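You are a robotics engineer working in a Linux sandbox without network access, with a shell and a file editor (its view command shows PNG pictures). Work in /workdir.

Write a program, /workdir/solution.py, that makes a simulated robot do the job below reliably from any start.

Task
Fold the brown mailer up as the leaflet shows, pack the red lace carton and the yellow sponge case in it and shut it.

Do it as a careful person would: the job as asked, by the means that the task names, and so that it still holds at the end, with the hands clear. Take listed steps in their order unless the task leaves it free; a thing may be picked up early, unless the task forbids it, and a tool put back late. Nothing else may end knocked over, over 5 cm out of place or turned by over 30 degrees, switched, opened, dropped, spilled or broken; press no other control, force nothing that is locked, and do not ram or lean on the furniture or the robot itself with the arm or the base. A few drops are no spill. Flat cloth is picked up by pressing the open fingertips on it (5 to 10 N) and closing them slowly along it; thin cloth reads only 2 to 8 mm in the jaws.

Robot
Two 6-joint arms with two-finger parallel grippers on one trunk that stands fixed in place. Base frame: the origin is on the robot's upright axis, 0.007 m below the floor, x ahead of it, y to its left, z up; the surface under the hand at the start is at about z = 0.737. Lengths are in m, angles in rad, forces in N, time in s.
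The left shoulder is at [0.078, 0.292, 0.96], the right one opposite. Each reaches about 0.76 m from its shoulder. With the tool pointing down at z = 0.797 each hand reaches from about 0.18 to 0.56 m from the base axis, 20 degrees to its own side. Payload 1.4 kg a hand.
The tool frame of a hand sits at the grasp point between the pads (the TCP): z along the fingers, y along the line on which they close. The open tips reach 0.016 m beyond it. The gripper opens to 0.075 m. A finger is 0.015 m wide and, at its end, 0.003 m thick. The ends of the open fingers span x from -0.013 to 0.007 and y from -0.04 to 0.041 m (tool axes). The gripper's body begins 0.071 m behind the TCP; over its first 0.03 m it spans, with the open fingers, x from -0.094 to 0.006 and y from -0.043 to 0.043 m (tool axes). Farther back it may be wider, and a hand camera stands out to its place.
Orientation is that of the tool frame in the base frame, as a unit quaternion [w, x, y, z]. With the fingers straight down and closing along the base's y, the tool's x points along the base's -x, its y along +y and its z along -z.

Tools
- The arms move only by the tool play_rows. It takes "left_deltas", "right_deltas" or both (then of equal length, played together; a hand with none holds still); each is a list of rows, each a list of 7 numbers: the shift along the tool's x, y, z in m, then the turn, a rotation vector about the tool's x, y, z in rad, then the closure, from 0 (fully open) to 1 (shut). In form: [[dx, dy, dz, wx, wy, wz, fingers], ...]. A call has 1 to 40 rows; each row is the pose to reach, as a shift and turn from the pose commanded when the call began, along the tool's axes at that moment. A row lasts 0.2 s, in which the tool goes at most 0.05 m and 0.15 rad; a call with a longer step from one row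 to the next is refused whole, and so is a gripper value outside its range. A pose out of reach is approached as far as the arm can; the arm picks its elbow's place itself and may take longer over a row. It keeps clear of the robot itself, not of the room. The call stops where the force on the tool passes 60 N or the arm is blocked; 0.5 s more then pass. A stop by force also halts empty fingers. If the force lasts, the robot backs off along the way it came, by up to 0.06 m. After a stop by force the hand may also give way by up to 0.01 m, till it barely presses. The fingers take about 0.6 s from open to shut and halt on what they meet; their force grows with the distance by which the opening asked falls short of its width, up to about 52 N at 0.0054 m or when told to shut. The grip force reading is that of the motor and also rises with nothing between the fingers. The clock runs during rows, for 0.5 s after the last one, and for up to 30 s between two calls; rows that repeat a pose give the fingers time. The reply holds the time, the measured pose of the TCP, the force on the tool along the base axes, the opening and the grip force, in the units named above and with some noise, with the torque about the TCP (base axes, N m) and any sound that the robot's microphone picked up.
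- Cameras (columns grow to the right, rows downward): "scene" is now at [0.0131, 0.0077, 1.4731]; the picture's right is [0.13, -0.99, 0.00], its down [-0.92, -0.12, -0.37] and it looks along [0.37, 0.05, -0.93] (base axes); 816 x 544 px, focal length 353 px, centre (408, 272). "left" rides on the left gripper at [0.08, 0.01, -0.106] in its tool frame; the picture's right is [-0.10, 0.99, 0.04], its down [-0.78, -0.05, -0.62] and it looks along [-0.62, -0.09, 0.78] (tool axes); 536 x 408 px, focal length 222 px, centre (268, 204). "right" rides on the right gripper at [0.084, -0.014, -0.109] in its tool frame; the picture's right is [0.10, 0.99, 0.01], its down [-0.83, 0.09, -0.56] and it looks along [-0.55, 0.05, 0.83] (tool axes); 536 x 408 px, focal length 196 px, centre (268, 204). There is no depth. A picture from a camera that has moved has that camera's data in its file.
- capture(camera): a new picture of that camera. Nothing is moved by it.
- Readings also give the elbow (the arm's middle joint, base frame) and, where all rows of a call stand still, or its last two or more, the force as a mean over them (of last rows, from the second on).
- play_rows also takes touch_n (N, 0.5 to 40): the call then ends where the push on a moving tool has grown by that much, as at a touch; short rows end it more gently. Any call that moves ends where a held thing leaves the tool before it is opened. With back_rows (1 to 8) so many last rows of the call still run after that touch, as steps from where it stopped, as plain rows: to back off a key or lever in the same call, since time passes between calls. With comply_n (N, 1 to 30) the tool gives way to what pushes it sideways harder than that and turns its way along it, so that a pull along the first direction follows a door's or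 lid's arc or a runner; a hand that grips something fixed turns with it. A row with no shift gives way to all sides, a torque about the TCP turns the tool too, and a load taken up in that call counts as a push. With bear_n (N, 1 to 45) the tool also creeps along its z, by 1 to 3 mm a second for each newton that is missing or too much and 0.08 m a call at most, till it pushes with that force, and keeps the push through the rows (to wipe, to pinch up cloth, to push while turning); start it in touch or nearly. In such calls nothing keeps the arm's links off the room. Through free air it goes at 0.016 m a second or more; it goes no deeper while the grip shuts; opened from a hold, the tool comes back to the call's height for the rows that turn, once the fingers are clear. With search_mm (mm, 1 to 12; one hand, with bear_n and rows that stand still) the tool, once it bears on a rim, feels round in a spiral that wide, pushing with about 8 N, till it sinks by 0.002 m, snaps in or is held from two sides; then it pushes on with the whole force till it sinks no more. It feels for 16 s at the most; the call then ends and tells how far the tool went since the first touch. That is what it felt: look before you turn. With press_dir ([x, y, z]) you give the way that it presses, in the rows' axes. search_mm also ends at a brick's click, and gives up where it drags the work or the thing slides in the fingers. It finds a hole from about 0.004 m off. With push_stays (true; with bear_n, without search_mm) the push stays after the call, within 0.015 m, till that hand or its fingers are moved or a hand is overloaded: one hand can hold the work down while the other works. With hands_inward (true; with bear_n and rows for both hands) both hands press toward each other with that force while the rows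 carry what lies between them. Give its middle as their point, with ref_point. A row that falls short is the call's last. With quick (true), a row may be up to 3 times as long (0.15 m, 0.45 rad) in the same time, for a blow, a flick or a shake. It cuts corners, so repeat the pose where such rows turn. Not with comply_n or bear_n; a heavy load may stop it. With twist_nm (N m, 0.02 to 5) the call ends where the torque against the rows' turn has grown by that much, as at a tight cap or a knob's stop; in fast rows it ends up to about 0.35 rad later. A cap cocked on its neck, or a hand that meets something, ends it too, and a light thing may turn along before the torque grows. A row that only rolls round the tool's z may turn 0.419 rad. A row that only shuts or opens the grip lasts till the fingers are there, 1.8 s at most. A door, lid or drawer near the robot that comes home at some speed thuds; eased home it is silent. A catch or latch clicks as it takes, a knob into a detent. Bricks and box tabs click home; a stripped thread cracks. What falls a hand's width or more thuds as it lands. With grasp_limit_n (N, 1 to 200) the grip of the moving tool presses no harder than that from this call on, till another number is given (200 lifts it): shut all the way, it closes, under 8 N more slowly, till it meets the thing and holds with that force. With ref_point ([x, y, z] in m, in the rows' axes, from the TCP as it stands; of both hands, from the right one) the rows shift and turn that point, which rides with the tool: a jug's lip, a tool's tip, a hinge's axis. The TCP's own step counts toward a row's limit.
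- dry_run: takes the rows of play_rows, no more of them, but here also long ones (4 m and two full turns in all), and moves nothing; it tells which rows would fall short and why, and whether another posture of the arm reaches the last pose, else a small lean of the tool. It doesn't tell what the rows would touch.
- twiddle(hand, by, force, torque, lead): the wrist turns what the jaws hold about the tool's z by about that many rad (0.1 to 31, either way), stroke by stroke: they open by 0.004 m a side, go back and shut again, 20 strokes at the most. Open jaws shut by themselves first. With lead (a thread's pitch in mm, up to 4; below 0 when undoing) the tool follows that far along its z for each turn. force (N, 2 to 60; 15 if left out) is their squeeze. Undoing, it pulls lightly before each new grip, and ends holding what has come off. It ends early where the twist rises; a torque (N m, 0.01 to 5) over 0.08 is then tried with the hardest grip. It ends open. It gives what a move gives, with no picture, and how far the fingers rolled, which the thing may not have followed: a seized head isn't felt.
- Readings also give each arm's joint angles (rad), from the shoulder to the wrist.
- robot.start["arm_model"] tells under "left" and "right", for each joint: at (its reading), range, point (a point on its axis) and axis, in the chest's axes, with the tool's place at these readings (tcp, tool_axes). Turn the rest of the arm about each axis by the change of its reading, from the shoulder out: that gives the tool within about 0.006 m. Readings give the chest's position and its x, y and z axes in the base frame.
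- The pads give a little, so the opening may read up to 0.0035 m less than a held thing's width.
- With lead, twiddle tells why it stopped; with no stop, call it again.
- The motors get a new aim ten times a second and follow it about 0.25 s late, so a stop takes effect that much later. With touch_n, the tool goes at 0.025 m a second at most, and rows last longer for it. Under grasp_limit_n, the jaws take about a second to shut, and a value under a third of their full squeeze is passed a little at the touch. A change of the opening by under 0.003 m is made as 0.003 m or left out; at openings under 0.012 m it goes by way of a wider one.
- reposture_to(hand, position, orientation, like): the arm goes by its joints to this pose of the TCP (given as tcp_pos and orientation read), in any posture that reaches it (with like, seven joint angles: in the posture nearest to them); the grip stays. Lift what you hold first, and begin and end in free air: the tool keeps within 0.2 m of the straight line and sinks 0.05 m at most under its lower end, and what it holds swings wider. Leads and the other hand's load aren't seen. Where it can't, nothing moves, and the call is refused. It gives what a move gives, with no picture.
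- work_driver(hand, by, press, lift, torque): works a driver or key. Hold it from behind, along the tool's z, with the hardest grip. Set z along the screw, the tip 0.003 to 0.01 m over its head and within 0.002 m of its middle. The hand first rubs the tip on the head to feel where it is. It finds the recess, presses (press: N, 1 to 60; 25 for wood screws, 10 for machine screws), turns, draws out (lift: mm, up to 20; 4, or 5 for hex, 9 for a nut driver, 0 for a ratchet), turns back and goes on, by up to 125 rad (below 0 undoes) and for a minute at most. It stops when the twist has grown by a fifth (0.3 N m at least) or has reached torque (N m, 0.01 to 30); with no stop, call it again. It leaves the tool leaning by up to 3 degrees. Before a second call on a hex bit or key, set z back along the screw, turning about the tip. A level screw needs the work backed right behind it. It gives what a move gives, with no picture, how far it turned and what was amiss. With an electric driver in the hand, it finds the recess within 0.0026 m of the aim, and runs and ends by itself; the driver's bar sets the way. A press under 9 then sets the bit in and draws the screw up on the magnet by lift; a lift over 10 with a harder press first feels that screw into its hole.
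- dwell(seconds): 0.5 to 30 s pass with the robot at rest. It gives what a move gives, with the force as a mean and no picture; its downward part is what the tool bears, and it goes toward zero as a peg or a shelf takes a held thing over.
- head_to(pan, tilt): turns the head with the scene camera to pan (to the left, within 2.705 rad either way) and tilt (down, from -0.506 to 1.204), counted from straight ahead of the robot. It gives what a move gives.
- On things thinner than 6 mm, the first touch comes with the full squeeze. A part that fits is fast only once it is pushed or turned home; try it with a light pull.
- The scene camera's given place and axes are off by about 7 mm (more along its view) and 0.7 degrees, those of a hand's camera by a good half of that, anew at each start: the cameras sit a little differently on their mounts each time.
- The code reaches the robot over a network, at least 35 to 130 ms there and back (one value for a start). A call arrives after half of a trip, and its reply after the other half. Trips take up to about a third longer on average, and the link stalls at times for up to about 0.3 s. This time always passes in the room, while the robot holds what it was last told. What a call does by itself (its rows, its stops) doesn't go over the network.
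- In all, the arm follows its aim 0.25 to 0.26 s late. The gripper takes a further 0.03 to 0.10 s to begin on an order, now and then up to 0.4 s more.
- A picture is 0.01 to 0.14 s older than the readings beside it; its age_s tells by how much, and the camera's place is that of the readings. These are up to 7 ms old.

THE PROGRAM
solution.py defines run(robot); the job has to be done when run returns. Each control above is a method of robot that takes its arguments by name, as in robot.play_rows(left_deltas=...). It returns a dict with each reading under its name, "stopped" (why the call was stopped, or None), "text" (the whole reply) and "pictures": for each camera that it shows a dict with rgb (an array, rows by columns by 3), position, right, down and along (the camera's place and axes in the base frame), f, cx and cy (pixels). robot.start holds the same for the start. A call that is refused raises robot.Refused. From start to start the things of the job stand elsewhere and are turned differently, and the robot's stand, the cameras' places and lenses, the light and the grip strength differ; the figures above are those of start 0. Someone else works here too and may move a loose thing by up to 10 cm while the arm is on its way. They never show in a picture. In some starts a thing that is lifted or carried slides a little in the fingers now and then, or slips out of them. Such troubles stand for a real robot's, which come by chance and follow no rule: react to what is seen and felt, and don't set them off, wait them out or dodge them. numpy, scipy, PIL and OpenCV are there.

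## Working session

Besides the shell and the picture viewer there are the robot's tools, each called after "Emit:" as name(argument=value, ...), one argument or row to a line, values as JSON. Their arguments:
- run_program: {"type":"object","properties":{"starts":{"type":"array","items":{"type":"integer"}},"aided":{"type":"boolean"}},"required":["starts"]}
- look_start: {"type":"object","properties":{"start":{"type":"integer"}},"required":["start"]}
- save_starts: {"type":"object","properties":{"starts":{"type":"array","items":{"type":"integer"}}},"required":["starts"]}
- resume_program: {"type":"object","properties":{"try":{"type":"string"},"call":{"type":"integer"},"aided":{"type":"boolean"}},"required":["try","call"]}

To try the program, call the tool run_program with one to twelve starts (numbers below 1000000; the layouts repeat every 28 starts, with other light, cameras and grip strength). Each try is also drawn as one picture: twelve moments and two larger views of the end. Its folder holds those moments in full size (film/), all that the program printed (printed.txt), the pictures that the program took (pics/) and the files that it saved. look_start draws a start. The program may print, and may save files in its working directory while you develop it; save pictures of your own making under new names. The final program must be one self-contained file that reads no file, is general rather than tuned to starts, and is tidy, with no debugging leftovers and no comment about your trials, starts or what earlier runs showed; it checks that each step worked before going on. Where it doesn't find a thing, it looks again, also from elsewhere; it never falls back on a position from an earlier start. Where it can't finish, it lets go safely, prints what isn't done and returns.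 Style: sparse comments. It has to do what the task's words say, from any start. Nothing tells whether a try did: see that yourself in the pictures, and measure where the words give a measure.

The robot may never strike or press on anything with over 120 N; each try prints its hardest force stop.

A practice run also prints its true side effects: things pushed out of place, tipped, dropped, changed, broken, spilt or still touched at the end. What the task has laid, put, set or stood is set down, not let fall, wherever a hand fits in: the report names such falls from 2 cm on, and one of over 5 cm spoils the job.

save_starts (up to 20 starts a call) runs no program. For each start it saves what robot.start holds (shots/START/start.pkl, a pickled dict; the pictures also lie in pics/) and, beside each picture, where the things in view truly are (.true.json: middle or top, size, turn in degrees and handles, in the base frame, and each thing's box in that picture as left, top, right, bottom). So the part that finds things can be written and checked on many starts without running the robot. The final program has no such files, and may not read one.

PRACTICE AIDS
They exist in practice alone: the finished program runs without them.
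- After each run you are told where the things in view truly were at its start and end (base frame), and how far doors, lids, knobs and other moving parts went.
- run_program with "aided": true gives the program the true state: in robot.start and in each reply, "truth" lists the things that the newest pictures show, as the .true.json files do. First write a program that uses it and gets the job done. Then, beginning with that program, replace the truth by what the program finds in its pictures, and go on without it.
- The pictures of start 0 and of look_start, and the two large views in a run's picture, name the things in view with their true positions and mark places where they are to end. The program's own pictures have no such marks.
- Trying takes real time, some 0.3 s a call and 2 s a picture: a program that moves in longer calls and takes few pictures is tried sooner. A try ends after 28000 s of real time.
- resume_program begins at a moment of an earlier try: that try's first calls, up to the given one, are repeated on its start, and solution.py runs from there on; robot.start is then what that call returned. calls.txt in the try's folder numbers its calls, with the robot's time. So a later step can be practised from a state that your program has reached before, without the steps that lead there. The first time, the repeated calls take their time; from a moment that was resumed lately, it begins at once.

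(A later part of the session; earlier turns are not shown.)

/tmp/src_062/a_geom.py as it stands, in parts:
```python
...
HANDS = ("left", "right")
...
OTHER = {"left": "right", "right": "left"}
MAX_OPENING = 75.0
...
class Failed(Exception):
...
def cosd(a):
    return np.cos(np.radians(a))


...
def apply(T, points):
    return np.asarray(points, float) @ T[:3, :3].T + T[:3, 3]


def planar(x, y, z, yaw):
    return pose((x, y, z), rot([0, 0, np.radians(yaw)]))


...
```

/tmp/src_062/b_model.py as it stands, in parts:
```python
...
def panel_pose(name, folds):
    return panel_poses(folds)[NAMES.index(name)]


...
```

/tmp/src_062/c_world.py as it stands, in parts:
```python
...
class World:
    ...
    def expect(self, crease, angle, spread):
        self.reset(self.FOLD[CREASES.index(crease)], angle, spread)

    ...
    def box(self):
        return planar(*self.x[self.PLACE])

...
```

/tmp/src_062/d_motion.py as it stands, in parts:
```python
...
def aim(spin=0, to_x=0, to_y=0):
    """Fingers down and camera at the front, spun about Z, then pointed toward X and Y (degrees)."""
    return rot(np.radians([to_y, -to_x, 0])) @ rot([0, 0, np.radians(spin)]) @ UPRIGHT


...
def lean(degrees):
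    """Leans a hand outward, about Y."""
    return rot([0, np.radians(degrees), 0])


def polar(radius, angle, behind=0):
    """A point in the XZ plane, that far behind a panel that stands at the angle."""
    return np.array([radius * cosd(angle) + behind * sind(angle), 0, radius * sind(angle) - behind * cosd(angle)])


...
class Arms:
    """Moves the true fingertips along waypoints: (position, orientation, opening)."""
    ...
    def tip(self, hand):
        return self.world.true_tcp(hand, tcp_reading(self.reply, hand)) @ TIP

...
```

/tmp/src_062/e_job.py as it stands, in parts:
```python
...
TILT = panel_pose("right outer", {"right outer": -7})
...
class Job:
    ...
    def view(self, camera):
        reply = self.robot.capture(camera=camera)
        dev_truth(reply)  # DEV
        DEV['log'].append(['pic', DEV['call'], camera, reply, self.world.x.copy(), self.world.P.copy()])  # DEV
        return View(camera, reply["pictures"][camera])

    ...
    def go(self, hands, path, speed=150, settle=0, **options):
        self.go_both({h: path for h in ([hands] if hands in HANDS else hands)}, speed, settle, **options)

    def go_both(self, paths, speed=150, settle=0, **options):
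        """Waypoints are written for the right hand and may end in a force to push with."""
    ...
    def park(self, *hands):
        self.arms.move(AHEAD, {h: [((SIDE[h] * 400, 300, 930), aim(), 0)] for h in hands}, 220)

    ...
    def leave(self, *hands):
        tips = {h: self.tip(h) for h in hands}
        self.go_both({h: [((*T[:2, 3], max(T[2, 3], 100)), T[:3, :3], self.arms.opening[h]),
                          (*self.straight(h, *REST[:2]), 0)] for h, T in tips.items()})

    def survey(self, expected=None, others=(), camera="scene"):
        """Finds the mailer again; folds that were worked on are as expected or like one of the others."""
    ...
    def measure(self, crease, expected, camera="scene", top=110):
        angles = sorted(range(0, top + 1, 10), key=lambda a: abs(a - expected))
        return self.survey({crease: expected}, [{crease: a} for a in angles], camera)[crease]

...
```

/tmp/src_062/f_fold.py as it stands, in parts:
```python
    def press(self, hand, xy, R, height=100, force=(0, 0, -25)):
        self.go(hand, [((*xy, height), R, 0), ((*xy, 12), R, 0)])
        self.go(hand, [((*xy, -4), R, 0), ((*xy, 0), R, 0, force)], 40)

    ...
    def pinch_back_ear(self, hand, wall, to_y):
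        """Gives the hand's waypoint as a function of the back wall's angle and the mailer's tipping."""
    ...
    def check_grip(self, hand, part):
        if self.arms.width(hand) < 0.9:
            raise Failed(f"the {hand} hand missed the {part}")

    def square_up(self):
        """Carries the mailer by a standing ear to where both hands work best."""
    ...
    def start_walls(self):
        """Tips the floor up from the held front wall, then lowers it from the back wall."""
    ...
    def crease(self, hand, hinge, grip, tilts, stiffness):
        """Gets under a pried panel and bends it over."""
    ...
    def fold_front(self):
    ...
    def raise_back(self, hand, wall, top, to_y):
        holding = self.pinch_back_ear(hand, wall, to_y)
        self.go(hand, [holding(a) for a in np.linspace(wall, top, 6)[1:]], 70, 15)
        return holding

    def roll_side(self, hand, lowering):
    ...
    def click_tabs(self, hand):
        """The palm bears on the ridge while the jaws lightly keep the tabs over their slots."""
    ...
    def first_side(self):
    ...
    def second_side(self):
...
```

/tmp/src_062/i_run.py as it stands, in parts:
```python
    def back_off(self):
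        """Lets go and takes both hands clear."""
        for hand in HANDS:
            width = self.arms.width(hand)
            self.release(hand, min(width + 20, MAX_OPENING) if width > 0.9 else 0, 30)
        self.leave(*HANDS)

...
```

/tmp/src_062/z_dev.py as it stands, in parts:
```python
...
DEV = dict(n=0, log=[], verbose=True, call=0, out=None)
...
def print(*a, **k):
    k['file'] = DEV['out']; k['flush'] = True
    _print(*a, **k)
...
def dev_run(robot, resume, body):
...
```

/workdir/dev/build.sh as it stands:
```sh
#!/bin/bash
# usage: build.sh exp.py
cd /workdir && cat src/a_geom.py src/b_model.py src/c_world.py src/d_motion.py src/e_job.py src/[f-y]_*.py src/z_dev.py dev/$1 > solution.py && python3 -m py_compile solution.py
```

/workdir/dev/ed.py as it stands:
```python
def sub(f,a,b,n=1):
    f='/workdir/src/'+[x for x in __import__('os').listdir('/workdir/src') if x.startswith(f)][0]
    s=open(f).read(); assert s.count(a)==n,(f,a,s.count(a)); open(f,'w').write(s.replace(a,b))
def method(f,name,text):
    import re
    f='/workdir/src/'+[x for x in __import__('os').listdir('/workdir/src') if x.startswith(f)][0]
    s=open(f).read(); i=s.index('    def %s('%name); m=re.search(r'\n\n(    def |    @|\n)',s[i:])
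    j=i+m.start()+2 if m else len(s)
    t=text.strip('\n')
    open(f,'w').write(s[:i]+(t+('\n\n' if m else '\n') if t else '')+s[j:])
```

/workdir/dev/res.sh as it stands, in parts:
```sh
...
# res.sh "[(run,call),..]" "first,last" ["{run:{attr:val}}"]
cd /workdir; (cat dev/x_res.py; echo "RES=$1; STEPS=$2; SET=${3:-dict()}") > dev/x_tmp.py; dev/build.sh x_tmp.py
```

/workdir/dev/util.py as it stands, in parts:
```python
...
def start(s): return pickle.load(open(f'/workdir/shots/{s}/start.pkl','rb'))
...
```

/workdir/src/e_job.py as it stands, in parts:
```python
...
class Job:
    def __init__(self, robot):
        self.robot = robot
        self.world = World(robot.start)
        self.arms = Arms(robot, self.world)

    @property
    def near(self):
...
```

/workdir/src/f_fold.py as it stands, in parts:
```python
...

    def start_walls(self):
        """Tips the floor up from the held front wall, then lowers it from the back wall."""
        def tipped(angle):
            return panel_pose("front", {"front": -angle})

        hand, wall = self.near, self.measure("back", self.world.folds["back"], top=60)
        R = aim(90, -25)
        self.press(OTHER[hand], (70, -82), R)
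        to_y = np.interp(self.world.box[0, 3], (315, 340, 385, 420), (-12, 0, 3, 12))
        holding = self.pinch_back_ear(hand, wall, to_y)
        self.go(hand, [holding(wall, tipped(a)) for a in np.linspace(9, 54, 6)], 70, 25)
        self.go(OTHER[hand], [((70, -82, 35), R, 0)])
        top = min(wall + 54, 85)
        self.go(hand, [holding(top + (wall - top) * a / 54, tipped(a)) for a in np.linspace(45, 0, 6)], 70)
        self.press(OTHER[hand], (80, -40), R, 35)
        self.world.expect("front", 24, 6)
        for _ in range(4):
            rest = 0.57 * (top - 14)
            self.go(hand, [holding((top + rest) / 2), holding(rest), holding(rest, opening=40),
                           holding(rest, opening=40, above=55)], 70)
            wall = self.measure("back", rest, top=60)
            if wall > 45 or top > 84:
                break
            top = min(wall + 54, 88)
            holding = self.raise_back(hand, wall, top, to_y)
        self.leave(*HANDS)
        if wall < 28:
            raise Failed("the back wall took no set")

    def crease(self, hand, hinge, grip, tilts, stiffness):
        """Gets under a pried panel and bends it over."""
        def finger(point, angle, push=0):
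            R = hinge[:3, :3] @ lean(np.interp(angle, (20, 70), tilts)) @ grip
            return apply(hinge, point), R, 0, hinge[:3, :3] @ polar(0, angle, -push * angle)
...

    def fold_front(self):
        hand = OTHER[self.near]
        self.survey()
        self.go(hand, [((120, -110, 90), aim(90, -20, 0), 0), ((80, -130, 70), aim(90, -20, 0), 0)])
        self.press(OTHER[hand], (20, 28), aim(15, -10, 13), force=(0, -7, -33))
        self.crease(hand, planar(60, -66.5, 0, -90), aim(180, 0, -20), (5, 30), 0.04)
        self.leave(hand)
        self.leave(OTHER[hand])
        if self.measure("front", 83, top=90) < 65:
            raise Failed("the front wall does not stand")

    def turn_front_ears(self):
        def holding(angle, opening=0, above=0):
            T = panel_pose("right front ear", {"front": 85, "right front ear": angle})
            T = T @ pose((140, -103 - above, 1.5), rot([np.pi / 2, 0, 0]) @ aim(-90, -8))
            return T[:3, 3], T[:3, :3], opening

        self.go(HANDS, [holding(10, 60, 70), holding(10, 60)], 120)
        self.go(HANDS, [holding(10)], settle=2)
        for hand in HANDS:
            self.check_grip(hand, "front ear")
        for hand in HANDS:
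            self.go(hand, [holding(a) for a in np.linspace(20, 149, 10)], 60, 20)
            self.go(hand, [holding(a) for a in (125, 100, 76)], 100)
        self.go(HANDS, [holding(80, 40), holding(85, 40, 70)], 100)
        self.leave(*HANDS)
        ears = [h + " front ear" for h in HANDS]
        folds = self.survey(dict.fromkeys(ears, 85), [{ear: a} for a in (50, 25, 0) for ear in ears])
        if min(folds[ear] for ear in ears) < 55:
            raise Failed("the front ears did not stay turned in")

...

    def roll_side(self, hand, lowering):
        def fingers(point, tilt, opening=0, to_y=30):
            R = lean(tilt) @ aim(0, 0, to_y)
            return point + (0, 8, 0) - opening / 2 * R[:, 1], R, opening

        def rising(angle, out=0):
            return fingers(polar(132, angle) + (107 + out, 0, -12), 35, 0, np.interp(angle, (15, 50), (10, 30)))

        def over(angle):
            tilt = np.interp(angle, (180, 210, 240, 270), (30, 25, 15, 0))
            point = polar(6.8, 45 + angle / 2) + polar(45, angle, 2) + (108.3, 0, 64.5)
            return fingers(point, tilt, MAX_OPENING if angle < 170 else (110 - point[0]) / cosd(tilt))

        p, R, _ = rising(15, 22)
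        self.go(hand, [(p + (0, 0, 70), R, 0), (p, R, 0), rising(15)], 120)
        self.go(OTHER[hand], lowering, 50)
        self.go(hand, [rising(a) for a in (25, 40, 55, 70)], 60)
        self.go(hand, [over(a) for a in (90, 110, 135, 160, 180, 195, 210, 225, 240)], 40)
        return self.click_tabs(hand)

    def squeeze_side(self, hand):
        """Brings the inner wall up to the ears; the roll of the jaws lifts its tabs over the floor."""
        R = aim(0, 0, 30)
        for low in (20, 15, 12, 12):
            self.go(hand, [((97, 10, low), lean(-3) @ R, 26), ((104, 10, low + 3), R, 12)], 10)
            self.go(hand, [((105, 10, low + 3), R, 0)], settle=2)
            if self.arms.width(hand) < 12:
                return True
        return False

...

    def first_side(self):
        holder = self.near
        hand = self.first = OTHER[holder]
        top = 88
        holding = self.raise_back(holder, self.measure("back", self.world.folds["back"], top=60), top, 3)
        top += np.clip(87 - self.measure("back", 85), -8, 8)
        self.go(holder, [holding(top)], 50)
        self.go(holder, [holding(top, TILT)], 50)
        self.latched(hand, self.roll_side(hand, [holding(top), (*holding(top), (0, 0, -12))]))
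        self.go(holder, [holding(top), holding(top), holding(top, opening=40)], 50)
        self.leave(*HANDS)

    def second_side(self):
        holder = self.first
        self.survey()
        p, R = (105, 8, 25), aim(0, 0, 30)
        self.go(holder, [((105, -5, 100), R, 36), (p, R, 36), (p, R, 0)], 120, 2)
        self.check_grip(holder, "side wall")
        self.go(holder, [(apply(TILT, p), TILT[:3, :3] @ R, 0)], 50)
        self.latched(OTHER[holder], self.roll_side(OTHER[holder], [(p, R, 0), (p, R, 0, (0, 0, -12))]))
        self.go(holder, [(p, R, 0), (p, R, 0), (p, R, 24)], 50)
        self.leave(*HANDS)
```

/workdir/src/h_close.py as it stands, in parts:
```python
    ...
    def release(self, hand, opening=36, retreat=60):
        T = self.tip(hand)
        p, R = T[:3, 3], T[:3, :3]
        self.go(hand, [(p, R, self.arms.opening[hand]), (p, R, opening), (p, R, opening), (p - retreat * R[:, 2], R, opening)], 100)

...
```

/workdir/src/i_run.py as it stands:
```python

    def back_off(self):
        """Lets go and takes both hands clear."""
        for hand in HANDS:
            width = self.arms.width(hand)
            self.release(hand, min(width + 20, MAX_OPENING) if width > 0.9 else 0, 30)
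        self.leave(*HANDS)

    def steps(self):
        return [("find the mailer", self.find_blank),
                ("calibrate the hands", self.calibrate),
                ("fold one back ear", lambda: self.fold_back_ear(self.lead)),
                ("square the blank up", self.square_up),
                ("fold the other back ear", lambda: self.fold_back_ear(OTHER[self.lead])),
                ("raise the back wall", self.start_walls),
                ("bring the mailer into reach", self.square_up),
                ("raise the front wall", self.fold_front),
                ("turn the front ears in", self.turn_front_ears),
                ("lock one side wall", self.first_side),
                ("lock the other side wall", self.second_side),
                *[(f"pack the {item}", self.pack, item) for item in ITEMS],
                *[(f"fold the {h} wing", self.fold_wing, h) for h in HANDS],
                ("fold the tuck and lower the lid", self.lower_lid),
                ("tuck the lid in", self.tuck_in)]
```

```bash
cd /workdir/dev; python3 - <<'E'
from ed import *
method('f','start_walls','''    def start_walls(self):
        """Tips the floor up from the held front wall, then lowers it from the back wall."""
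        def tipped(angle):
            return panel_pose("front", {"front": -angle})

        def slant_and_top(wall):
            to_y = np.interp(self.world.box[0, 3] - 0.7 * wall * (self.world.box[0, 3] > 370),
                             (315, 340, 385, 420), (-12, 0, 3, 12))
            return to_y, min(wall + 53 - max(to_y, 0), 88)

        hand, wall = self.near, self.measure("back", self.world.folds["back"], top=60)
        R = aim(90, -25)
        self.press(OTHER[hand], (70, -82), R)
        to_y, top = slant_and_top(wall)
        holding = self.pinch_back_ear(hand, wall, to_y)
        self.go(hand, [holding(wall, tipped(a)) for a in np.linspace(9, 54, 6)], 70, 25)
        self.go(OTHER[hand], [((70, -82, 35), R, 0)])
        self.go(hand, [holding(top + (wall - top) * a / 54, tipped(a)) for a in np.linspace(45, 0, 6)], 70)
        self.press(OTHER[hand], (80, -40), R, 35)
        self.world.expect("front", 26, 6)
        for left in range(5, -1, -1):
            rest = 0.57 * (top - 14)
            self.go(hand, [holding((top + rest) / 2), holding(rest), holding(rest, opening=40),
                           holding(rest, opening=40, above=55)], 70)
            wall = self.measure("back", rest, top=60)
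            if wall > 45 or top > 84 or not left:
                break
            to_y, top = slant_and_top(wall)
            holding = self.raise_back(hand, wall, top, to_y)
        self.leave(*HANDS)
        if wall < 28:
            raise Failed("the back wall took no set")
''')
method('f','crease','''    def crease(self, hand, hinge, grip, tilts, push):
        """Gets under a pried panel and bends it over."""
        def finger(point, angle, push=0):
            R = hinge[:3, :3] @ lean(np.interp(angle, (20, 70), tilts)) @ grip
            return apply(hinge, point), R, 0, hinge[:3, :3] @ polar(0, angle, -push * min(angle / 60, 1))

        angles = np.linspace(75, 148, 6)
        self.go(hand, [finger((78, 0, 60), 0), finger((75, 0, 5), 0)], 100)
        self.go(hand, [finger(polar(63, a) - (3, 0, 15), a, push * (a > 20)) for a in (18.5, 30, 45, 60, 75)], 40)
        self.go(hand, [finger(polar(48, a, 2), a, push) for a in angles], 40, 25)
        self.go(hand, [finger(polar(48, a, 2), a) for a in angles[-2::-1]] + [finger((40, 0, 90), 50)], 100)
''')
method('f','fold_front','''    def fold_front(self):
        self.square_up()
        hand = OTHER[self.near]
        self.go(hand, [((120, -110, 90), aim(90, -20, 0), 0), ((80, -130, 70), aim(90, -20, 0), 0)])
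        self.press(OTHER[hand], (20, 28), aim(15, -10, 13), force=(0, -7, -33))
        self.crease(hand, planar(60, -66.5, 0, -90), aim(180, 0, -20), (5, 30), 5.5)
        self.leave(hand)
        self.leave(OTHER[hand])
        if self.measure("front", 83, top=90) < 65:
            raise Failed("the front wall does not stand")
''')
sub('f','''        self.go(HANDS, [holding(10, 60, 70), holding(10, 60)], 120)
        self.go(HANDS, [holding(10)], settle=2)
        for hand in HANDS:
            self.check_grip(hand, "front ear")
        for hand in HANDS:
            self.go(hand, [holding(a) for a in np.linspace(20, 149, 10)], 60, 20)
''','''        start = {h: max(self.world.folds[h + " front ear"], 5) for h in HANDS}
        self.go_both({h: [holding(a, 60, 70), holding(a, 60)] for h, a in start.items()}, 120)
        self.go_both({h: [holding(a)] for h, a in start.items()}, settle=2)
        for hand in HANDS:
            self.check_grip(hand, "front ear")
        for hand in HANDS:
            self.go(hand, [holding(a) for a in np.linspace(start[hand], 149, 11)[1:]], 60, 20)
''')
method('f','roll_side','''    def roll_side(self, hand, holding):
        """The other hand holds the mailer; it tilts it to let a finger under a flap that lies flat."""
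        def fingers(point, tilt, opening=0, to_y=30):
            R = lean(tilt) @ aim(0, 0, to_y)
            return point + (0, 8, 0) - opening / 2 * R[:, 1], R, opening

        def rising(angle, out=0):
            return fingers(polar(130, angle) + (101 + out, 0, np.interp(angle, (15, 55), (-17, -11))),
                           35, 0, np.interp(angle, (15, 50), (10, 30)))

        def over(angle, outer=90, gap=2):
            tilt = np.interp(angle, (180, 210, 240, 270), (30, 25, 15, 0))
            point = polar(63, outer) + polar(6.8, (outer + angle) / 2) + polar(45, angle, gap) + (108.3, 0, 1.5)
            return fingers(point, tilt, MAX_OPENING if angle < 170 or outer < 90 else (110 - point[0]) / cosd(tilt))

        holder, folds = OTHER[hand], self.world.folds
        outer, bend = min(folds[hand + " outer"], 89), folds[hand + " top"] + folds[hand + " inner"]
        if outer + bend < 30:
            p, R, _ = rising(15, 28)
            self.go(holder, [holding(TILT)], 50)
            self.go(hand, [(p + (0, 0, 70), R, 0), (p, R, 0), rising(15)], 120)
            path, bend = [rising(a) for a in (25, 40, 55, 70)], 0
        else:
            p, R, opening = over(outer + bend, outer, 15)
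            self.go(hand, [(p + (0, 0, 50), R, opening), (p, R, opening)], 120)
            path = [over(a + bend, a) for a in np.linspace(outer, 89, 4)]
        self.go(holder, [holding(np.eye(4)), (*holding(np.eye(4)), (0, 0, -12))], 50)
        self.go(hand, path, 60)
        self.go(hand, [over(a) for a in (90, 110, 135, 160, 180, 195, 210, 225) if a >= 90 + bend] + [over(240)], 40)
        if not self.click_tabs(hand):
            raise Failed(f"the {hand} side's tabs did not click")
        for name in ("front ear", "back ear", "outer", "top", "inner"):
            self.world.expect(f"{hand} {name}", 90, 1)
        for name in ("front", "back"):
            self.world.expect(name, 89, 2)

    def see_side(self, hand):
        names = [f"{hand} {name}" for name in ("outer", "top", "inner")]
        guesses = [dict(zip(names, (outer, bend, bend))) for bend in (0, 15, 30, 45, 60, 80) for outer in range(0, 91, 15)]
        self.survey(guesses[0], guesses[1:])
''')
method('f','latched','')
sub('f','''            if self.arms.width(hand) < 12:
                return True
''','''            if self.arms.width(hand) < 12:
                return self.arms.width(hand) > 5.5
''')
method('f','first_side','''    def first_side(self):
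        holder = self.holder = self.holder or self.near
        self.see_side(OTHER[holder])
        holding = self.raise_back(holder, self.measure("back", self.world.folds["back"], top=60), 88, 3)
        top = 88 + np.clip(87 - self.measure("back", 85), -8, 8)
        self.go(holder, [holding(top)], 50)
        self.roll_side(OTHER[holder], lambda tilt: holding(top, tilt))
        self.go(holder, [holding(top), holding(top), holding(top, opening=40)], 50)
        self.leave(*HANDS)
''')
method('f','second_side','''    def second_side(self):
        hand, holder = self.holder, OTHER[self.holder]
        self.see_side(hand)
        p, R = (105, 8, 25), aim(0, 0, 30)
        self.go(holder, [((105, -5, 100), R, 36), (p, R, 36), (p, R, 0)], 120, 2)
        self.check_grip(holder, "side wall")
        self.roll_side(hand, lambda tilt: (apply(tilt, p), tilt[:3, :3] @ R, 0))
        self.go(holder, [(p, R, 0), (p, R, 0), (p, R, 24)], 50)
        self.leave(*HANDS)
''')
sub('e','''        self.arms = Arms(robot, self.world)
''','''        self.arms = Arms(robot, self.world)
        self.lead = self.holder = None
''')
sub('i','''                ("bring the mailer into reach", self.square_up),
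''','')
sub('i','''    def steps(self):''','''    def attempt(self, step, *arguments):
        for _ in range(4):
            try:
                step(*arguments)
                return True
            except (Failed, self.robot.Refused) as trouble:
                print("RETRY", trouble)  # DEV
                self.back_off()
        return False

    def steps(self):''')
method('i','back_off','''    def back_off(self):
        """Lets go and takes both hands clear."""
        for _ in range(3):
            try:
                self.go_both({h: [(T[:3, 3], T[:3, :3], self.arms.opening[h])] for h in HANDS for T in [self.tip(h)]})
                for hand in sorted(HANDS, key=self.arms.width, reverse=True):
                    width = self.arms.width(hand)
                    self.release(hand, min(width + 20, MAX_OPENING) if width > 0.9 else 0, 30)
                self.leave(*HANDS)
                return
            except (Failed, self.robot.Refused) as trouble:
                print("RETRY back off", trouble)  # DEV
                continue
''')
E
cat > x.py <<'E'
def body(j,first=0,last=99):
    for k,(name,f,*a) in list(enumerate(j.steps()))[first:last+1]:
        print('==',k,name,'after call',DEV['call']); DEV['step']=k
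        if not j.attempt(f,*a): print('GAVE UP'); return
    j.park(*HANDS); j.view('scene'); print('DONE')
def run(robot): dev_run(robot, None, body)
E
python3 - <<'E'
s=open('x_res.py').read(); x=open('x.py').read()
open('x_res.py','w').write(x[:x.index('def run')]+s[s.index('def run'):])
E
cd ..; dev/build.sh x.py; cat dev/layouts.py | head -5 | cut -c1-900
```

```text
LAYOUTS=[(301, 52, 15), (351, -13, -5), (402, -77, -7), (340, -49, 8), (458, -63, -33), (338, -94, -53), (342, 86, 3), (429, -84, 19), (315, -47, -4), (374, -28, 4), (380, -124, 8), (399, -60, 7), (397, 2, 18), (386, 13, -5), (329, -85, -9), (360, -61, -14), (379, -124, -9), (390, -28, -6), (410, -29, 5), (389, 43, -7), (396, -14, -20), (415, -7, -1), (407, 75, -24), (442, -106, 26), (313, 54, 27), (339, -26, 22), (359, -21, 40), (358, -15, 10)]
```

```bash
cd /workdir/dev; python3 - <<'E'
from ed import *
sub('f','" front ear"], 5)','" front ear"], 10)')
E
cd ..; dev/build.sh x.py
```

```text
(no output)
```

Emit:
run_program(
  starts=[4,5,23,0,22],
  aided=true,
)

```text
start 4: the program ran to its end; ended at 694 s after 343 calls; force stops 0; side effects: none; picture: runs/065_start4/film.png
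truly, at the start (base frame, m): brown mailer middle [0.458, -0.063, 0.737], turned -123.0 degrees; red lace carton middle [0.506, 0.242, 0.744], turned 134.0 degrees; brown mailer inside top [0.461, -0.065, 0.738], turned -123.0 degrees; yellow sponge case middle [0.483, -0.385, 0.744], turned 100.0 degrees; brown mailer right inner wall middle [0.344, -0.239, 0.737], turned to 0.0 degrees (shut 90.0, open 0.0); brown mailer right wall top middle [0.362, -0.21, 0.737], turned to 0.0 degrees (shut 90.0, open 0.0); brown mailer right outer wall middle [0.381, -0.18, 0.737], turned to 0.0 degrees (shut 90.0, open 0.0); brown mailer right back ear middle [0.465, -0.229, 0.737], turned to 0.0 degrees (shut 90.0, open 0.0)
truly, at the end (base frame, m): brown mailer right wall top middle [0.383, -0.242, 0.8], turned to 90.2 degrees (shut 90.0, open 0.0); brown mailer right outer wall middle [0.382, -0.246, 0.769], turned to 89.6 degrees (shut 90.0, open 0.0); brown mailer right lid wing middle [0.386, -0.235, 0.774], turned to 89.1 degrees (shut 90.0, open 0.0); brown mailer right inner wall middle [0.384, -0.239, 0.769], turned to 89.2 degrees (shut 90.0, open 0.0); brown mailer lid middle [0.421, -0.145, 0.798], turned to 91.5 degrees (shut 90.0, open 0.0); brown mailer front wall middle [0.358, -0.12, 0.768], turned to 89.9 degrees (shut 90.0, open 0.0); brown mailer tuck flap middle [0.361, -0.121, 0.767], turned to 88.1 degrees (shut 90.0, open 0.0); brown mailer back wall middle [0.482, -0.168, 0.769], turned to 90.6 degrees (shut 90.0, open 0.0); brown mailer left wall top middle [0.458, -0.046, 0.8], turned to 91.0 degrees (shut 90.0, open 0.0); brown mailer left lid wing middle [0.455, -0.053, 0.774], turned to 89.1 degrees (shut 90.0, open 0.0); brown mailer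 left inner wall middle [0.457, -0.049, 0.769], turned to 88.4 degrees (shut 90.0, open 0.0); brown mailer left outer wall middle [0.459, -0.043, 0.769], turned to 89.6 degrees (shut 90.0, open 0.0)
truly, parts that move: brown mailer right inner wall turns from 90 (shut) to 0 (open) degrees: 0 at the start, 0 to 109.9 on the way, 89.2 at the end; brown mailer right wall top turns from 90 (shut) to 0 (open) degrees: 0 at the start, 0 to 99.6 on the way, 90.2 at the end; brown mailer right outer wall turns from 90 (shut) to 0 (open) degrees: 0 at the start, 0 to 90.4 on the way, 89.6 at the end; brown mailer right back ear turns from 90 (shut) to 0 (open) degrees: 0 at the start, 0 to 145.6 on the way, 89.6 at the end; brown mailer right front ear turns from 90 (shut) to 0 (open) degrees: -0 at the start, -27.9 to 150.3 on the way, 89.6 at the end; brown mailer right lid wing turns from 90 (shut) to 0 (open) degrees: 0 at the start, 0 to 143.4 on the way, 89.1 at the end; brown mailer left front ear turns from 90 (shut) to 0 (open) degrees: -0 at the start, -27.9 to 147.6 on the way, 89.6 at the end; brown mailer back wall turns from 90 (shut) to 0 (open) degrees: -0 at the start, -0.4 to 91.2 on the way, 90.6 at the end

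start 5: the program ran to its end; ended at 589 s after 286 calls; force stops 0; side effects: none; picture: runs/065_start5/film.png
truly, at the start (base frame, m): brown mailer middle [0.338, -0.094, 0.727], turned -143.0 degrees; red lace carton middle [0.392, 0.267, 0.734], turned 66.0 degrees; brown mailer inside top [0.34, -0.097, 0.728], turned -143.0 degrees; yellow sponge case middle [0.331, -0.421, 0.734], turned 40.0 degrees; brown mailer right back ear middle [0.288, -0.252, 0.727], turned to 0.0 degrees (shut 90.0, open 0.0); brown mailer front wall middle [0.279, -0.016, 0.727], turned to 0.0 degrees (shut 90.0, open 0.0); brown mailer right lid wing middle [0.36, -0.323, 0.727], turned to 0.0 degrees (shut 90.0, open 0.0); brown mailer right outer wall middle [0.226, -0.178, 0.727], turned to 0.0 degrees (shut 90.0, open 0.0); brown mailer right wall top middle [0.198, -0.199, 0.727], turned to 0.0 degrees (shut 90.0, open 0.0); brown mailer back wall middle [0.397, -0.172, 0.727], turned to -0.0 degrees (shut 90.0, open 0.0); brown mailer left front ear middle [0.387, 0.065, 0.727], turned to -0.0 degrees (shut 90.0, open 0.0); brown mailer right inner wall middle [0.171, -0.22, 0.727], turned to 0.0 degrees (shut 90.0, open 0.0); brown mailer lid middle [0.455, -0.249, 0.727], turned to 0.0 degrees (shut 90.0, open 0.0); brown mailer right front ear middle [0.172, -0.098, 0.727], turned to -0.0 degrees (shut 90.0, open 0.0); brown mailer left outer wall middle [0.449, -0.009, 0.727], turned to 0.0 degrees (shut 90.0, open 0.0); brown mailer left wall top middle [0.477, 0.012, 0.727], turned to 0.0 degrees (shut 90.0, open 0.0)
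truly, at the end (base frame, m): brown mailer right wall top middle [0.379, -0.169, 0.79], turned to 91.2 degrees (shut 90.0, open 0.0); brown mailer right outer wall middle [0.379, -0.173, 0.759], turned to 89.6 degrees (shut 90.0, open 0.0); brown mailer right inner wall middle [0.379, -0.165, 0.759], turned to 88.2 degrees (shut 90.0, open 0.0); brown mailer right lid wing middle [0.378, -0.161, 0.764], turned to 90.8 degrees (shut 90.0, open 0.0); brown mailer lid middle [0.381, -0.064, 0.788], turned to 90.9 degrees (shut 90.0, open 0.0); brown mailer front wall middle [0.314, -0.063, 0.758], turned to 89.3 degrees (shut 90.0, open 0.0); brown mailer tuck flap middle [0.317, -0.063, 0.757], turned to 88.7 degrees (shut 90.0, open 0.0); brown mailer left wall top middle [0.382, 0.041, 0.79], turned to 89.4 degrees (shut 90.0, open 0.0); red t-shirt middle [0.629, -0.494, 0.757], its own corners (two of the hem, then the upper outer ends) [[0.55, -0.491, 0.727], [0.623, -0.489, 0.727], [0.669, -0.596, 0.727], [0.582, -0.412, 0.727]], the middle of its top edge [0.711, -0.524, 0.73], 20% lying open; brown mailer left front ear middle [0.345, 0.042, 0.758], turned to 89.6 degrees (shut 90.0, open 0.0); brown mailer left outer wall middle [0.382, 0.044, 0.759], turned to 89.6 degrees (shut 90.0, open 0.0); lace stud middle [0.646, 0.343, 0.742], turned -95.0 degrees; brown mailer left inner wall middle [0.382, 0.037, 0.759], turned to 90.0 degrees (shut 90.0, open 0.0); brown mailer left lid wing middle [0.382, 0.033, 0.764], turned to 89.4 degrees (shut 90.0, open 0.0); brown mailer back wall middle [0.446, -0.065, 0.759], turned to 91.1 degrees (shut 90.0, open 0.0)
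truly, parts that move: brown mailer right back ear turns from 90 (shut) to 0 (open) degrees: 0 at the start, 0 to 153.7 on the way, 89.6 at the end; brown mailer front wall turns from 90 (shut) to 0 (open) degrees: 0 at the start, 0 to 146.6 on the way, 89.3 at the end; brown mailer right lid wing turns from 90 (shut) to 0 (open) degrees: 0 at the start, 0 to 156.3 on the way, 90.8 at the end; brown mailer right outer wall turns from 90 (shut) to 0 (open) degrees: 0 at the start, -0.2 to 90.4 on the way, 89.6 at the end; brown mailer right wall top turns from 90 (shut) to 0 (open) degrees: 0 at the start, 0 to 98.7 on the way, 91.2 at the end; brown mailer back wall turns from 90 (shut) to 0 (open) degrees: -0 at the start, -0.3 to 91.2 on the way, 91.1 at the end; brown mailer left front ear turns from 90 (shut) to 0 (open) degrees: -0 at the start, -27.9 to 148.1 on the way, 89.6 at the end; brown mailer right inner wall turns from 90 (shut) to 0 (open) degrees: 0 at the start, 0 to 112.5 on the way, 88.2 at the end

start 23: the program ran to its end; ended at 632 s after 296 calls; force stops 0; side effects: none; picture: runs/065_start23/film.png
truly, at the start (base frame, m): brown mailer middle [0.442, -0.106, 0.741], turned -64.0 degrees; red lace carton middle [0.484, 0.329, 0.748], turned 135.0 degrees; brown mailer inside top [0.445, -0.104, 0.742], turned -64.0 degrees; yellow sponge case middle [0.439, -0.432, 0.748], turned -118.0 degrees; brown mailer left inner wall middle [0.35, 0.082, 0.741], turned to 0.0 degrees (shut 90.0, open 0.0); brown mailer front wall middle [0.354, -0.149, 0.741], turned to 0.0 degrees (shut 90.0, open 0.0); brown mailer left wall top middle [0.365, 0.051, 0.741], turned to 0.0 degrees (shut 90.0, open 0.0); brown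 mailer left outer wall middle [0.381, 0.02, 0.741], turned to 0.0 degrees (shut 90.0, open 0.0); brown mailer right front ear middle [0.414, -0.27, 0.741], turned to -0.0 degrees (shut 90.0, open 0.0); brown mailer left front ear middle [0.296, -0.027, 0.741], turned to -0.0 degrees (shut 90.0, open 0.0); brown mailer right outer wall middle [0.503, -0.232, 0.741], turned to 0.0 degrees (shut 90.0, open 0.0); brown mailer left back ear middle [0.47, 0.057, 0.741], turned to 0.0 degrees (shut 90.0, open 0.0); brown mailer right wall top middle [0.518, -0.263, 0.741], turned to 0.0 degrees (shut 90.0, open 0.0); brown mailer right inner wall middle [0.533, -0.294, 0.741], turned to 0.0 degrees (shut 90.0, open 0.0); brown mailer back wall middle [0.53, -0.063, 0.741], turned to -0.0 degrees (shut 90.0, open 0.0); brown mailer right back ear middle [0.588, -0.185, 0.741], turned to 0.0 degrees (shut 90.0, open 0.0)
truly, at the end (base frame, m): brown mailer middle [0.373, 0.032, 0.741], turned -77.0 degrees; red lace carton middle [0.371, 0.073, 0.751], turned -166.0 degrees; brown mailer inside top [0.377, 0.033, 0.742], turned -77.0 degrees; yellow sponge case middle [0.396, -0.005, 0.751], turned -166.0 degrees; brown mailer left lid wing middle [0.362, 0.13, 0.849], turned to 88.1 degrees (shut 90.0, open 0.0); brown mailer left wall top middle [0.349, 0.134, 0.804], turned to 89.3 degrees (shut 90.0, open 0.0); brown mailer left outer wall middle [0.348, 0.137, 0.772], turned to 89.6 degrees (shut 90.0, open 0.0); brown mailer left inner wall middle [0.35, 0.131, 0.773], turned to 90.0 degrees (shut 90.0, open 0.0); brown mailer lid middle [0.405, 0.039, 0.86], turned to 29.9 degrees (shut 90.0, open 0.0); brown mailer right wall top middle [0.397, -0.071, 0.803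], turned to 92.7 degrees (shut 90.0, open 0.0); brown mailer right lid wing middle [0.407, -0.062, 0.849], turned to 85.2 degrees (shut 90.0, open 0.0); brown mailer right outer wall middle [0.398, -0.074, 0.772], turned to 89.6 degrees (shut 90.0, open 0.0); brown mailer tuck flap middle [0.346, 0.026, 0.92], turned to 50.7 degrees (shut 90.0, open 0.0); brown mailer right inner wall middle [0.396, -0.067, 0.772], turned to 86.7 degrees (shut 90.0, open 0.0); brown mailer back wall middle [0.437, 0.047, 0.772], turned to 90.6 degrees (shut 90.0, open 0.0); brown mailer front wall middle [0.308, 0.017, 0.772], turned to 90.8 degrees (shut 90.0, open 0.0)
truly, parts that move: brown mailer left inner wall turns from 90 (shut) to 0 (open) degrees: 0 at the start, 0 to 109.9 on the way, 90 at the end; brown mailer front wall turns from 90 (shut) to 0 (open) degrees: 0 at the start, -0.1 to 147.8 on the way, 90.8 at the end; brown mailer left wall top turns from 90 (shut) to 0 (open) degrees: 0 at the start, 0 to 99.1 on the way, 89.3 at the end; brown mailer left outer wall turns from 90 (shut) to 0 (open) degrees: 0 at the start, 0 to 90.3 on the way, 89.6 at the end; brown mailer right front ear turns from 90 (shut) to 0 (open) degrees: -0 at the start, -31 to 149.4 on the way, 89.6 at the end; brown mailer left front ear turns from 90 (shut) to 0 (open) degrees: -0 at the start, -31 to 147.3 on the way, 89.6 at the end; brown mailer right outer wall turns from 90 (shut) to 0 (open) degrees: 0 at the start, -0.1 to 90.4 on the way, 89.6 at the end; brown mailer left back ear turns from 90 (shut) to 0 (open) degrees: 0 at the start, 0 to 149.8 on the way, 89.6 at the end

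start 0: the program ran to its end; ended at 852 s after 455 calls; force stops 0; side effects: lace carton broken; picture: runs/065_start0/film.png
truly, at the start (base frame, m): brown mailer middle [0.301, 0.052, 0.739], turned -75.0 degrees; red lace carton middle [0.296, 0.432, 0.746], turned -166.0 degrees; brown mailer inside top [0.305, 0.053, 0.74], turned -75.0 degrees; yellow sponge case middle [0.341, -0.282, 0.746], turned 173.0 degrees; brown mailer right outer wall middle [0.338, -0.083, 0.739], turned to 0.0 degrees (shut 90.0, open 0.0); brown mailer right wall top middle [0.347, -0.117, 0.739], turned to 0.0 degrees (shut 90.0, open 0.0); brown mailer right inner wall middle [0.356, -0.15, 0.739], turned to 0.0 degrees (shut 90.0, open 0.0); brown mailer right front ear middle [0.243, -0.104, 0.739], turned to -0.0 degrees (shut 90.0, open 0.0); brown mailer right back ear middle [0.43, -0.053, 0.739], turned to 0.0 degrees (shut 90.0, open 0.0); brown mailer front wall middle [0.207, 0.026, 0.739], turned to 0.0 degrees (shut 90.0, open 0.0); brown mailer left outer wall middle [0.264, 0.187, 0.739], turned to 0.0 degrees (shut 90.0, open 0.0); brown mailer back wall middle [0.396, 0.078, 0.739], turned to -0.0 degrees (shut 90.0, open 0.0); brown mailer left wall top middle [0.255, 0.22, 0.739], turned to 0.0 degrees (shut 90.0, open 0.0); brown mailer left back ear middle [0.358, 0.207, 0.739], turned to 0.0 degrees (shut 90.0, open 0.0); brown mailer left inner wall middle [0.246, 0.253, 0.739], turned to 0.0 degrees (shut 90.0, open 0.0); brown mailer left front ear middle [0.172, 0.156, 0.739], turned to -0.0 degrees (shut 90.0, open 0.0)
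truly, at the end (base frame, m): brown mailer middle [0.387, 0.015, 0.739], turned -88.0 degrees; red lace carton middle [0.299, 0.459, 0.746], turned 180.0 degrees; brown mailer inside top [0.391, 0.016, 0.74], turned -88.0 degrees; yellow sponge case middle [0.341, -0.282, 0.746], turned 173.0 degrees; brown mailer left lid wing middle [0.452, 0.138, 0.868], turned to 0.0 degrees (shut 90.0, open 0.0); brown mailer right wall top middle [0.39, -0.09, 0.802], turned to 90.7 degrees (shut 90.0, open 0.0); brown mailer left wall top middle [0.383, 0.121, 0.802], turned to 91.5 degrees (shut 90.0, open 0.0); brown mailer right lid wing middle [0.459, -0.103, 0.868], turned to 0.4 degrees (shut 90.0, open 0.0); brown mailer right outer wall middle [0.39, -0.093, 0.771], turned to 89.6 degrees (shut 90.0, open 0.0); brown mailer left outer wall middle [0.383, 0.124, 0.771], turned to 89.6 degrees (shut 90.0, open 0.0); brown mailer right inner wall middle [0.39, -0.086, 0.771], turned to 88.7 degrees (shut 90.0, open 0.0); brown mailer left inner wall middle [0.383, 0.117, 0.771], turned to 87.8 degrees (shut 90.0, open 0.0); brown mailer left back ear middle [0.42, 0.122, 0.77], turned to 89.6 degrees (shut 90.0, open 0.0); brown mailer lid middle [0.455, 0.018, 0.867], turned to -0.2 degrees (shut 90.0, open 0.0); brown mailer front wall middle [0.32, 0.013, 0.77], turned to 89.0 degrees (shut 90.0, open 0.0); brown mailer back wall middle [0.454, 0.017, 0.77], turned to 89.0 degrees (shut 90.0, open 0.0)
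truly, parts that move: brown mailer right outer wall turns from 90 (shut) to 0 (open) degrees: 0 at the start, -0.1 to 90.4 on the way, 89.6 at the end; brown mailer right wall top turns from 90 (shut) to 0 (open) degrees: 0 at the start, 0 to 98.5 on the way, 90.7 at the end; brown mailer right inner wall turns from 90 (shut) to 0 (open) degrees: 0 at the start, 0 to 111.8 on the way, 88.7 at the end; brown mailer right front ear turns from 90 (shut) to 0 (open) degrees: -0 at the start, -30.4 to 147.2 on the way, 89.6 at the end; brown mailer right back ear turns from 90 (shut) to 0 (open) degrees: 0 at the start, 0 to 146.8 on the way, 89.6 at the end; brown mailer front wall turns from 90 (shut) to 0 (open) degrees: 0 at the start, 0 to 147.7 on the way, 89 at the end; brown mailer left outer wall turns from 90 (shut) to 0 (open) degrees: 0 at the start, 0 to 90.3 on the way, 89.6 at the end; brown mailer back wall turns from 90 (shut) to 0 (open) degrees: -0 at the start, -0.3 to 89 on the way, 89 at the end

start 22: the program ran to its end; ended at 656 s after 330 calls; force stops 0; side effects: none; picture: runs/065_start22/film.png
truly, at the start (base frame, m): brown mailer middle [0.407, 0.075, 0.733], turned -114.0 degrees; red lace carton middle [0.37, 0.448, 0.74], turned 97.0 degrees; brown mailer inside top [0.411, 0.073, 0.734], turned -114.0 degrees; yellow sponge case middle [0.367, -0.324, 0.74], turned 138.0 degrees; brown mailer front wall middle [0.318, 0.115, 0.733], turned to 0.0 degrees (shut 90.0, open 0.0); brown mailer left front ear middle [0.374, 0.237, 0.733], turned to -0.0 degrees (shut 90.0, open 0.0); brown mailer left outer wall middle [0.465, 0.202, 0.733], turned to 0.0 degrees (shut 90.0, open 0.0); brown mailer right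 front ear middle [0.263, -0.009, 0.733], turned to -0.0 degrees (shut 90.0, open 0.0); brown mailer left wall top middle [0.479, 0.234, 0.733], turned to 0.0 degrees (shut 90.0, open 0.0); brown mailer left inner wall middle [0.493, 0.265, 0.733], turned to 0.0 degrees (shut 90.0, open 0.0); brown mailer right outer wall middle [0.349, -0.053, 0.733], turned to 0.0 degrees (shut 90.0, open 0.0); brown mailer back wall middle [0.496, 0.034, 0.733], turned to -0.0 degrees (shut 90.0, open 0.0); brown mailer right wall top middle [0.335, -0.085, 0.733], turned to 0.0 degrees (shut 90.0, open 0.0); brown mailer left back ear middle [0.551, 0.158, 0.733], turned to 0.0 degrees (shut 90.0, open 0.0); brown mailer right inner wall middle [0.321, -0.116, 0.733], turned to 0.0 degrees (shut 90.0, open 0.0); brown mailer right back ear middle [0.44, -0.088, 0.733], turned to 0.0 degrees (shut 90.0, open 0.0)
truly, at the end (base frame, m): brown mailer left wall top middle [0.362, 0.146, 0.796], turned to 90.6 degrees (shut 90.0, open 0.0); brown mailer left outer wall middle [0.361, 0.149, 0.764], turned to 89.6 degrees (shut 90.0, open 0.0); brown mailer left inner wall middle [0.363, 0.143, 0.765], turned to 88.8 degrees (shut 90.0, open 0.0); brown mailer left lid wing middle [0.365, 0.138, 0.77], turned to 92.6 degrees (shut 90.0, open 0.0); brown mailer lid middle [0.399, 0.048, 0.793], turned to 91.5 degrees (shut 90.0, open 0.0); brown mailer right wall top middle [0.434, -0.051, 0.796], turned to 89.7 degrees (shut 90.0, open 0.0); brown mailer back wall middle [0.46, 0.07, 0.764], turned to 90.6 degrees (shut 90.0, open 0.0); brown mailer right outer wall middle [0.435, -0.055, 0.764], turned to 89.6 degrees (shut 90.0, open 0.0); brown mailer right inner wall middle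 [0.433, -0.048, 0.765], turned to 89.6 degrees (shut 90.0, open 0.0); brown mailer right lid wing middle [0.432, -0.044, 0.77], turned to 89.1 degrees (shut 90.0, open 0.0); brown mailer front wall middle [0.336, 0.025, 0.764], turned to 89.9 degrees (shut 90.0, open 0.0); lace holder middle [0.686, 0.43, 0.738], turned -89.0 degrees
truly, parts that move: brown mailer front wall turns from 90 (shut) to 0 (open) degrees: 0 at the start, 0 to 149.9 on the way, 89.9 at the end; brown mailer left front ear turns from 90 (shut) to 0 (open) degrees: -0 at the start, -40.1 to 149.9 on the way, 89.6 at the end; brown mailer left outer wall turns from 90 (shut) to 0 (open) degrees: 0 at the start, -0.3 to 90.4 on the way, 89.6 at the end; brown mailer right front ear turns from 90 (shut) to 0 (open) degrees: -0 at the start, -40.1 to 145.8 on the way, 89.6 at the end; brown mailer left wall top turns from 90 (shut) to 0 (open) degrees: 0 at the start, 0 to 99.4 on the way, 90.6 at the end; brown mailer left inner wall turns from 90 (shut) to 0 (open) degrees: 0 at the start, 0 to 111.2 on the way, 88.8 at the end; brown mailer right outer wall turns from 90 (shut) to 0 (open) degrees: 0 at the start, 0 to 90.4 on the way, 89.6 at the end; brown mailer back wall turns from 90 (shut) to 0 (open) degrees: -0 at the start, -0.3 to 91.2 on the way, 90.6 at the end
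```

```bash
cd /workdir; dev/sum - 0 | cut -c1-250
```

```text
##### 065_start0 ['== 10 pack the carton after call 159'] goal [361. 15. 738.2 -85. ] goal [385. 15. 738.5 -90. ]  MOVED 0.9539269804954529 [-12 4 0 0]
RETRY the carton could not be put in
RETRY the carton could not be put in
RETRY the carton could not be put in
RETRY the carton could not be put in
##### 065_start4 DONE goal [425. -75. 735.2 -95. ] goal [425. -60. 734.6 -95. ]  MOVED 0.9299717545509338 [-12 -8 0 0]  MOVED 0.7619531154632568 [-12 4 0 -3]  MOVED 0.9275632500648499 [12 0 0 -6]  MOVED 0.8409265875816345 [12 -4 0 3]  MOVED 0.9385864
RETRY the lid does not stay shut
RETRY the lid does not stay shut
##### 065_start5 DONE goal [353. -60. 724.6 -90. ] goal [385. -60. 724.1 -90. ]  MOVED 0.9390005469322205 [12 0 0 -3]
##### 065_start22 DONE goal [385. 0. 732.9 -90. ] goal [385. 0. 732.4 -90. ]  MOVED 0.9665764570236206 [-12 4 0 0]  MOVED 0.9365696907043457 [16 -4 0 6]  MOVED 0.8469682335853577 [12 0 0 0]  MOVED 0.9436938166618347 [ 4 20 0 6]  MOVED 0.9217167496681
RETRY a pose is out of the left arm's reach
RETRY the lid does not stay shut
RETRY the lid does not stay shut
##### 065_start23 ['== 14 fold the tuck and lower the lid after call 249'] goal [417. 0. 737.2 -90. ]  MOVED 0.9340433478355408 [ 8 -20 0 3]  MOVED 0.9248104095458984 [ 0 -16 0 3] goal [417. 0. 736.6 -90. ]  MOVED 0.8467552065849304 [12 0 0 0]  MOVED
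RETRY the lid does not come down
RETRY the left hand missed the card
RETRY the right hand missed the card
RETRY the right hand missed the card
```

```bash
cd /workdir; awk '/^== 10/{p=1} p' runs/065_start0/log.txt | grep -v "seen\|TRUE" | head -26 | cut -c1-200; echo; awk '/^== 14/{p=1} p' runs/065_start23/log.txt | grep -v "seen" | grep -E "lid=|BOX|TRUE" | head -12 | cut -c1-200
```

```text
== 10 pack the carton after call 159
#160 t355 | L [-323,-178,221] e[-1,1,0] F[1,0,-4] w0 | R [339,-203,220] e[1,0,-1] F[0,-1,-1] w0 
item carton [-419.4  -83.6]
#163 t358 | L [-419,-83,88] e[0,1,0] F[2,-2,1] w75 
#165 t360 | L [-419,-83,9] e[1,1,1] F[2,-4,3] w75 
#166 t364 | L [-420,-84,9] e[1,0,1] F[1,0,0] w38  heard: crack
#167 t366 | L [-420,-83,87] e[1,1,-1] F[0,1,-4] w75 
#168 t369 | L [-214,-5,110] e[2,-1,0] F[0,2,-1] w32 | R [216,-17,109] e[1,-1,-1] F[2,-2,0] w0 
#169 t370 | L [-214,-11,109] e[1,-1,-1] F[1,4,0] w0 
#170 t372 | L [-321,-185,221] e[0,2,0] F[2,0,0] w0 | R [340,-204,220] e[0,0,-1] F[-1,0,-2] w0 
item carton [-419.4  -83.2]
#173 t375 | L [-419,-83,88] e[0,0,0] F[1,-2,0] w75 
#175 t376 | L [-421,-84,9] e[0,1,1] F[2,-1,3] w75 
#176 t381 | L [-421,-84,8] e[0,0,0] F[1,0,0] w37 
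#177 t383 | L [-421,-84,87] e[0,1,-1] F[-1,1,-2] w75 
#178 t386 | L [-214,-5,111] e[1,0,1] F[1,4,0] w32 | R [215,-16,108] e[0,0,-2] F[2,-3,0] w0 
#179 t387 | L [-214,-11,110] e[1,-1,0] F[0,3,0] w0 
#180 t389 | L [-320,-186,221] e[0,1,0] F[1,0,-2] w0 | R [339,-205,220] e[0,-1,-2] F[1,-1,-3] w0 
item carton [-421.  -84.]
#183 t392 | L [-419,-84,88] e[2,0,0] F[0,0,1] w75 
#185 t393 | L [-419,-83,9] e[2,1,1] F[2,-2,2] w75 
#186 t398 | L [-420,-84,8] e[1,0,0] F[0,0,0] w37 
#187 t400 | L [-420,-84,86] e[1,0,-2] F[0,0,-3] w75 
#188 t403 | L [-213,-5,110] e[2,-1,0] F[-1,0,0] w38 | R [215,-17,109] e[0,-2,-1] F[1,-2,-1] w0 
#189 t404 | L [-213,-10,109] e[2,0,-1] F[1,5,0] w0 
#190 t406 | L [-320,-186,221] e[1,1,0] F[1,0,-2] w0 | R [339,-202,220] e[0,2,-1] F[0,2,1] w0 

#252 t528 | L [-67,-67,50] e[1,0,1] F[0,0,0] w2 BOX[0.424,-0.009,0.741] -87.0 0 
#253 t530 | R [59,70,223] e[-1,0,0] F[0,11,2] w36 BOX[0.424,-0.008,0.741] -87.0 0 
#254 t532 | R [60,71,222] e[0,1,-1] F[-2,5,2] w2 BOX[0.423,-0.009,0.741] -87.0 0 
#255 t536 | l [-66,-63,51] e[2,4,2] F[2,0,1] w2 | R [57,106,191] e[-3,0,7] F[-2,-2,4] w2 BOX[0.43,-0.007,0.741] -86.0 0 back=85 lid=-15 tuck=97
#256 t538 | l [-66,-65,50] e[2,2,1] F[2,0,0] w2 | R [60,23,207] e[0,2,2] F[-3,5,0] w2 BOX[0.426,-0.009,0.742] -87.0 1 front=91 back=91 lid=8 tuck=54
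#257 t541 | R [94,-10,223] e[0,0,0] F[-2,4,-1] w36 BOX[0.426,-0.009,0.741] -87.0 0 front=90 lid=2 tuck=51
#259 t546 | R [27,16,199] e[-3,7,2] F[-1,7,3] w0 BOX[0.424,-0.009,0.741] -87.0 0 lid=17 tuck=53
#260 t549 | L [-134,-65,108] e[0,1,-2] F[1,0,-3] w36 BOX[0.423,-0.009,0.741] -87.0 0 
#262 t554 | R [27,-52,140] e[-5,3,4] F[-1,5,2] w0 lid=54 tuck=57 Rwing=88
#264 t558 | L [-48,3,111] e[2,5,2] F[1,4,0] w0 | r [28,-54,139] e[-4,2,3] F[-1,3,1] w0 BOX[0.422,-0.01,0.741] -87.0 0 tuck=54
#265 t559 | R [160,-79,169] e[0,1,-1] F[0,-3,-1] w40 BOX[0.413,-0.01,0.741] -84.0 0 lid=49 tuck=51
#266 t564 | L [-44,-1,83] e[7,13,8] F[1,2,6] w0 BOX[0.383,-0.014,0.741] -77.0 0 lid=47
```

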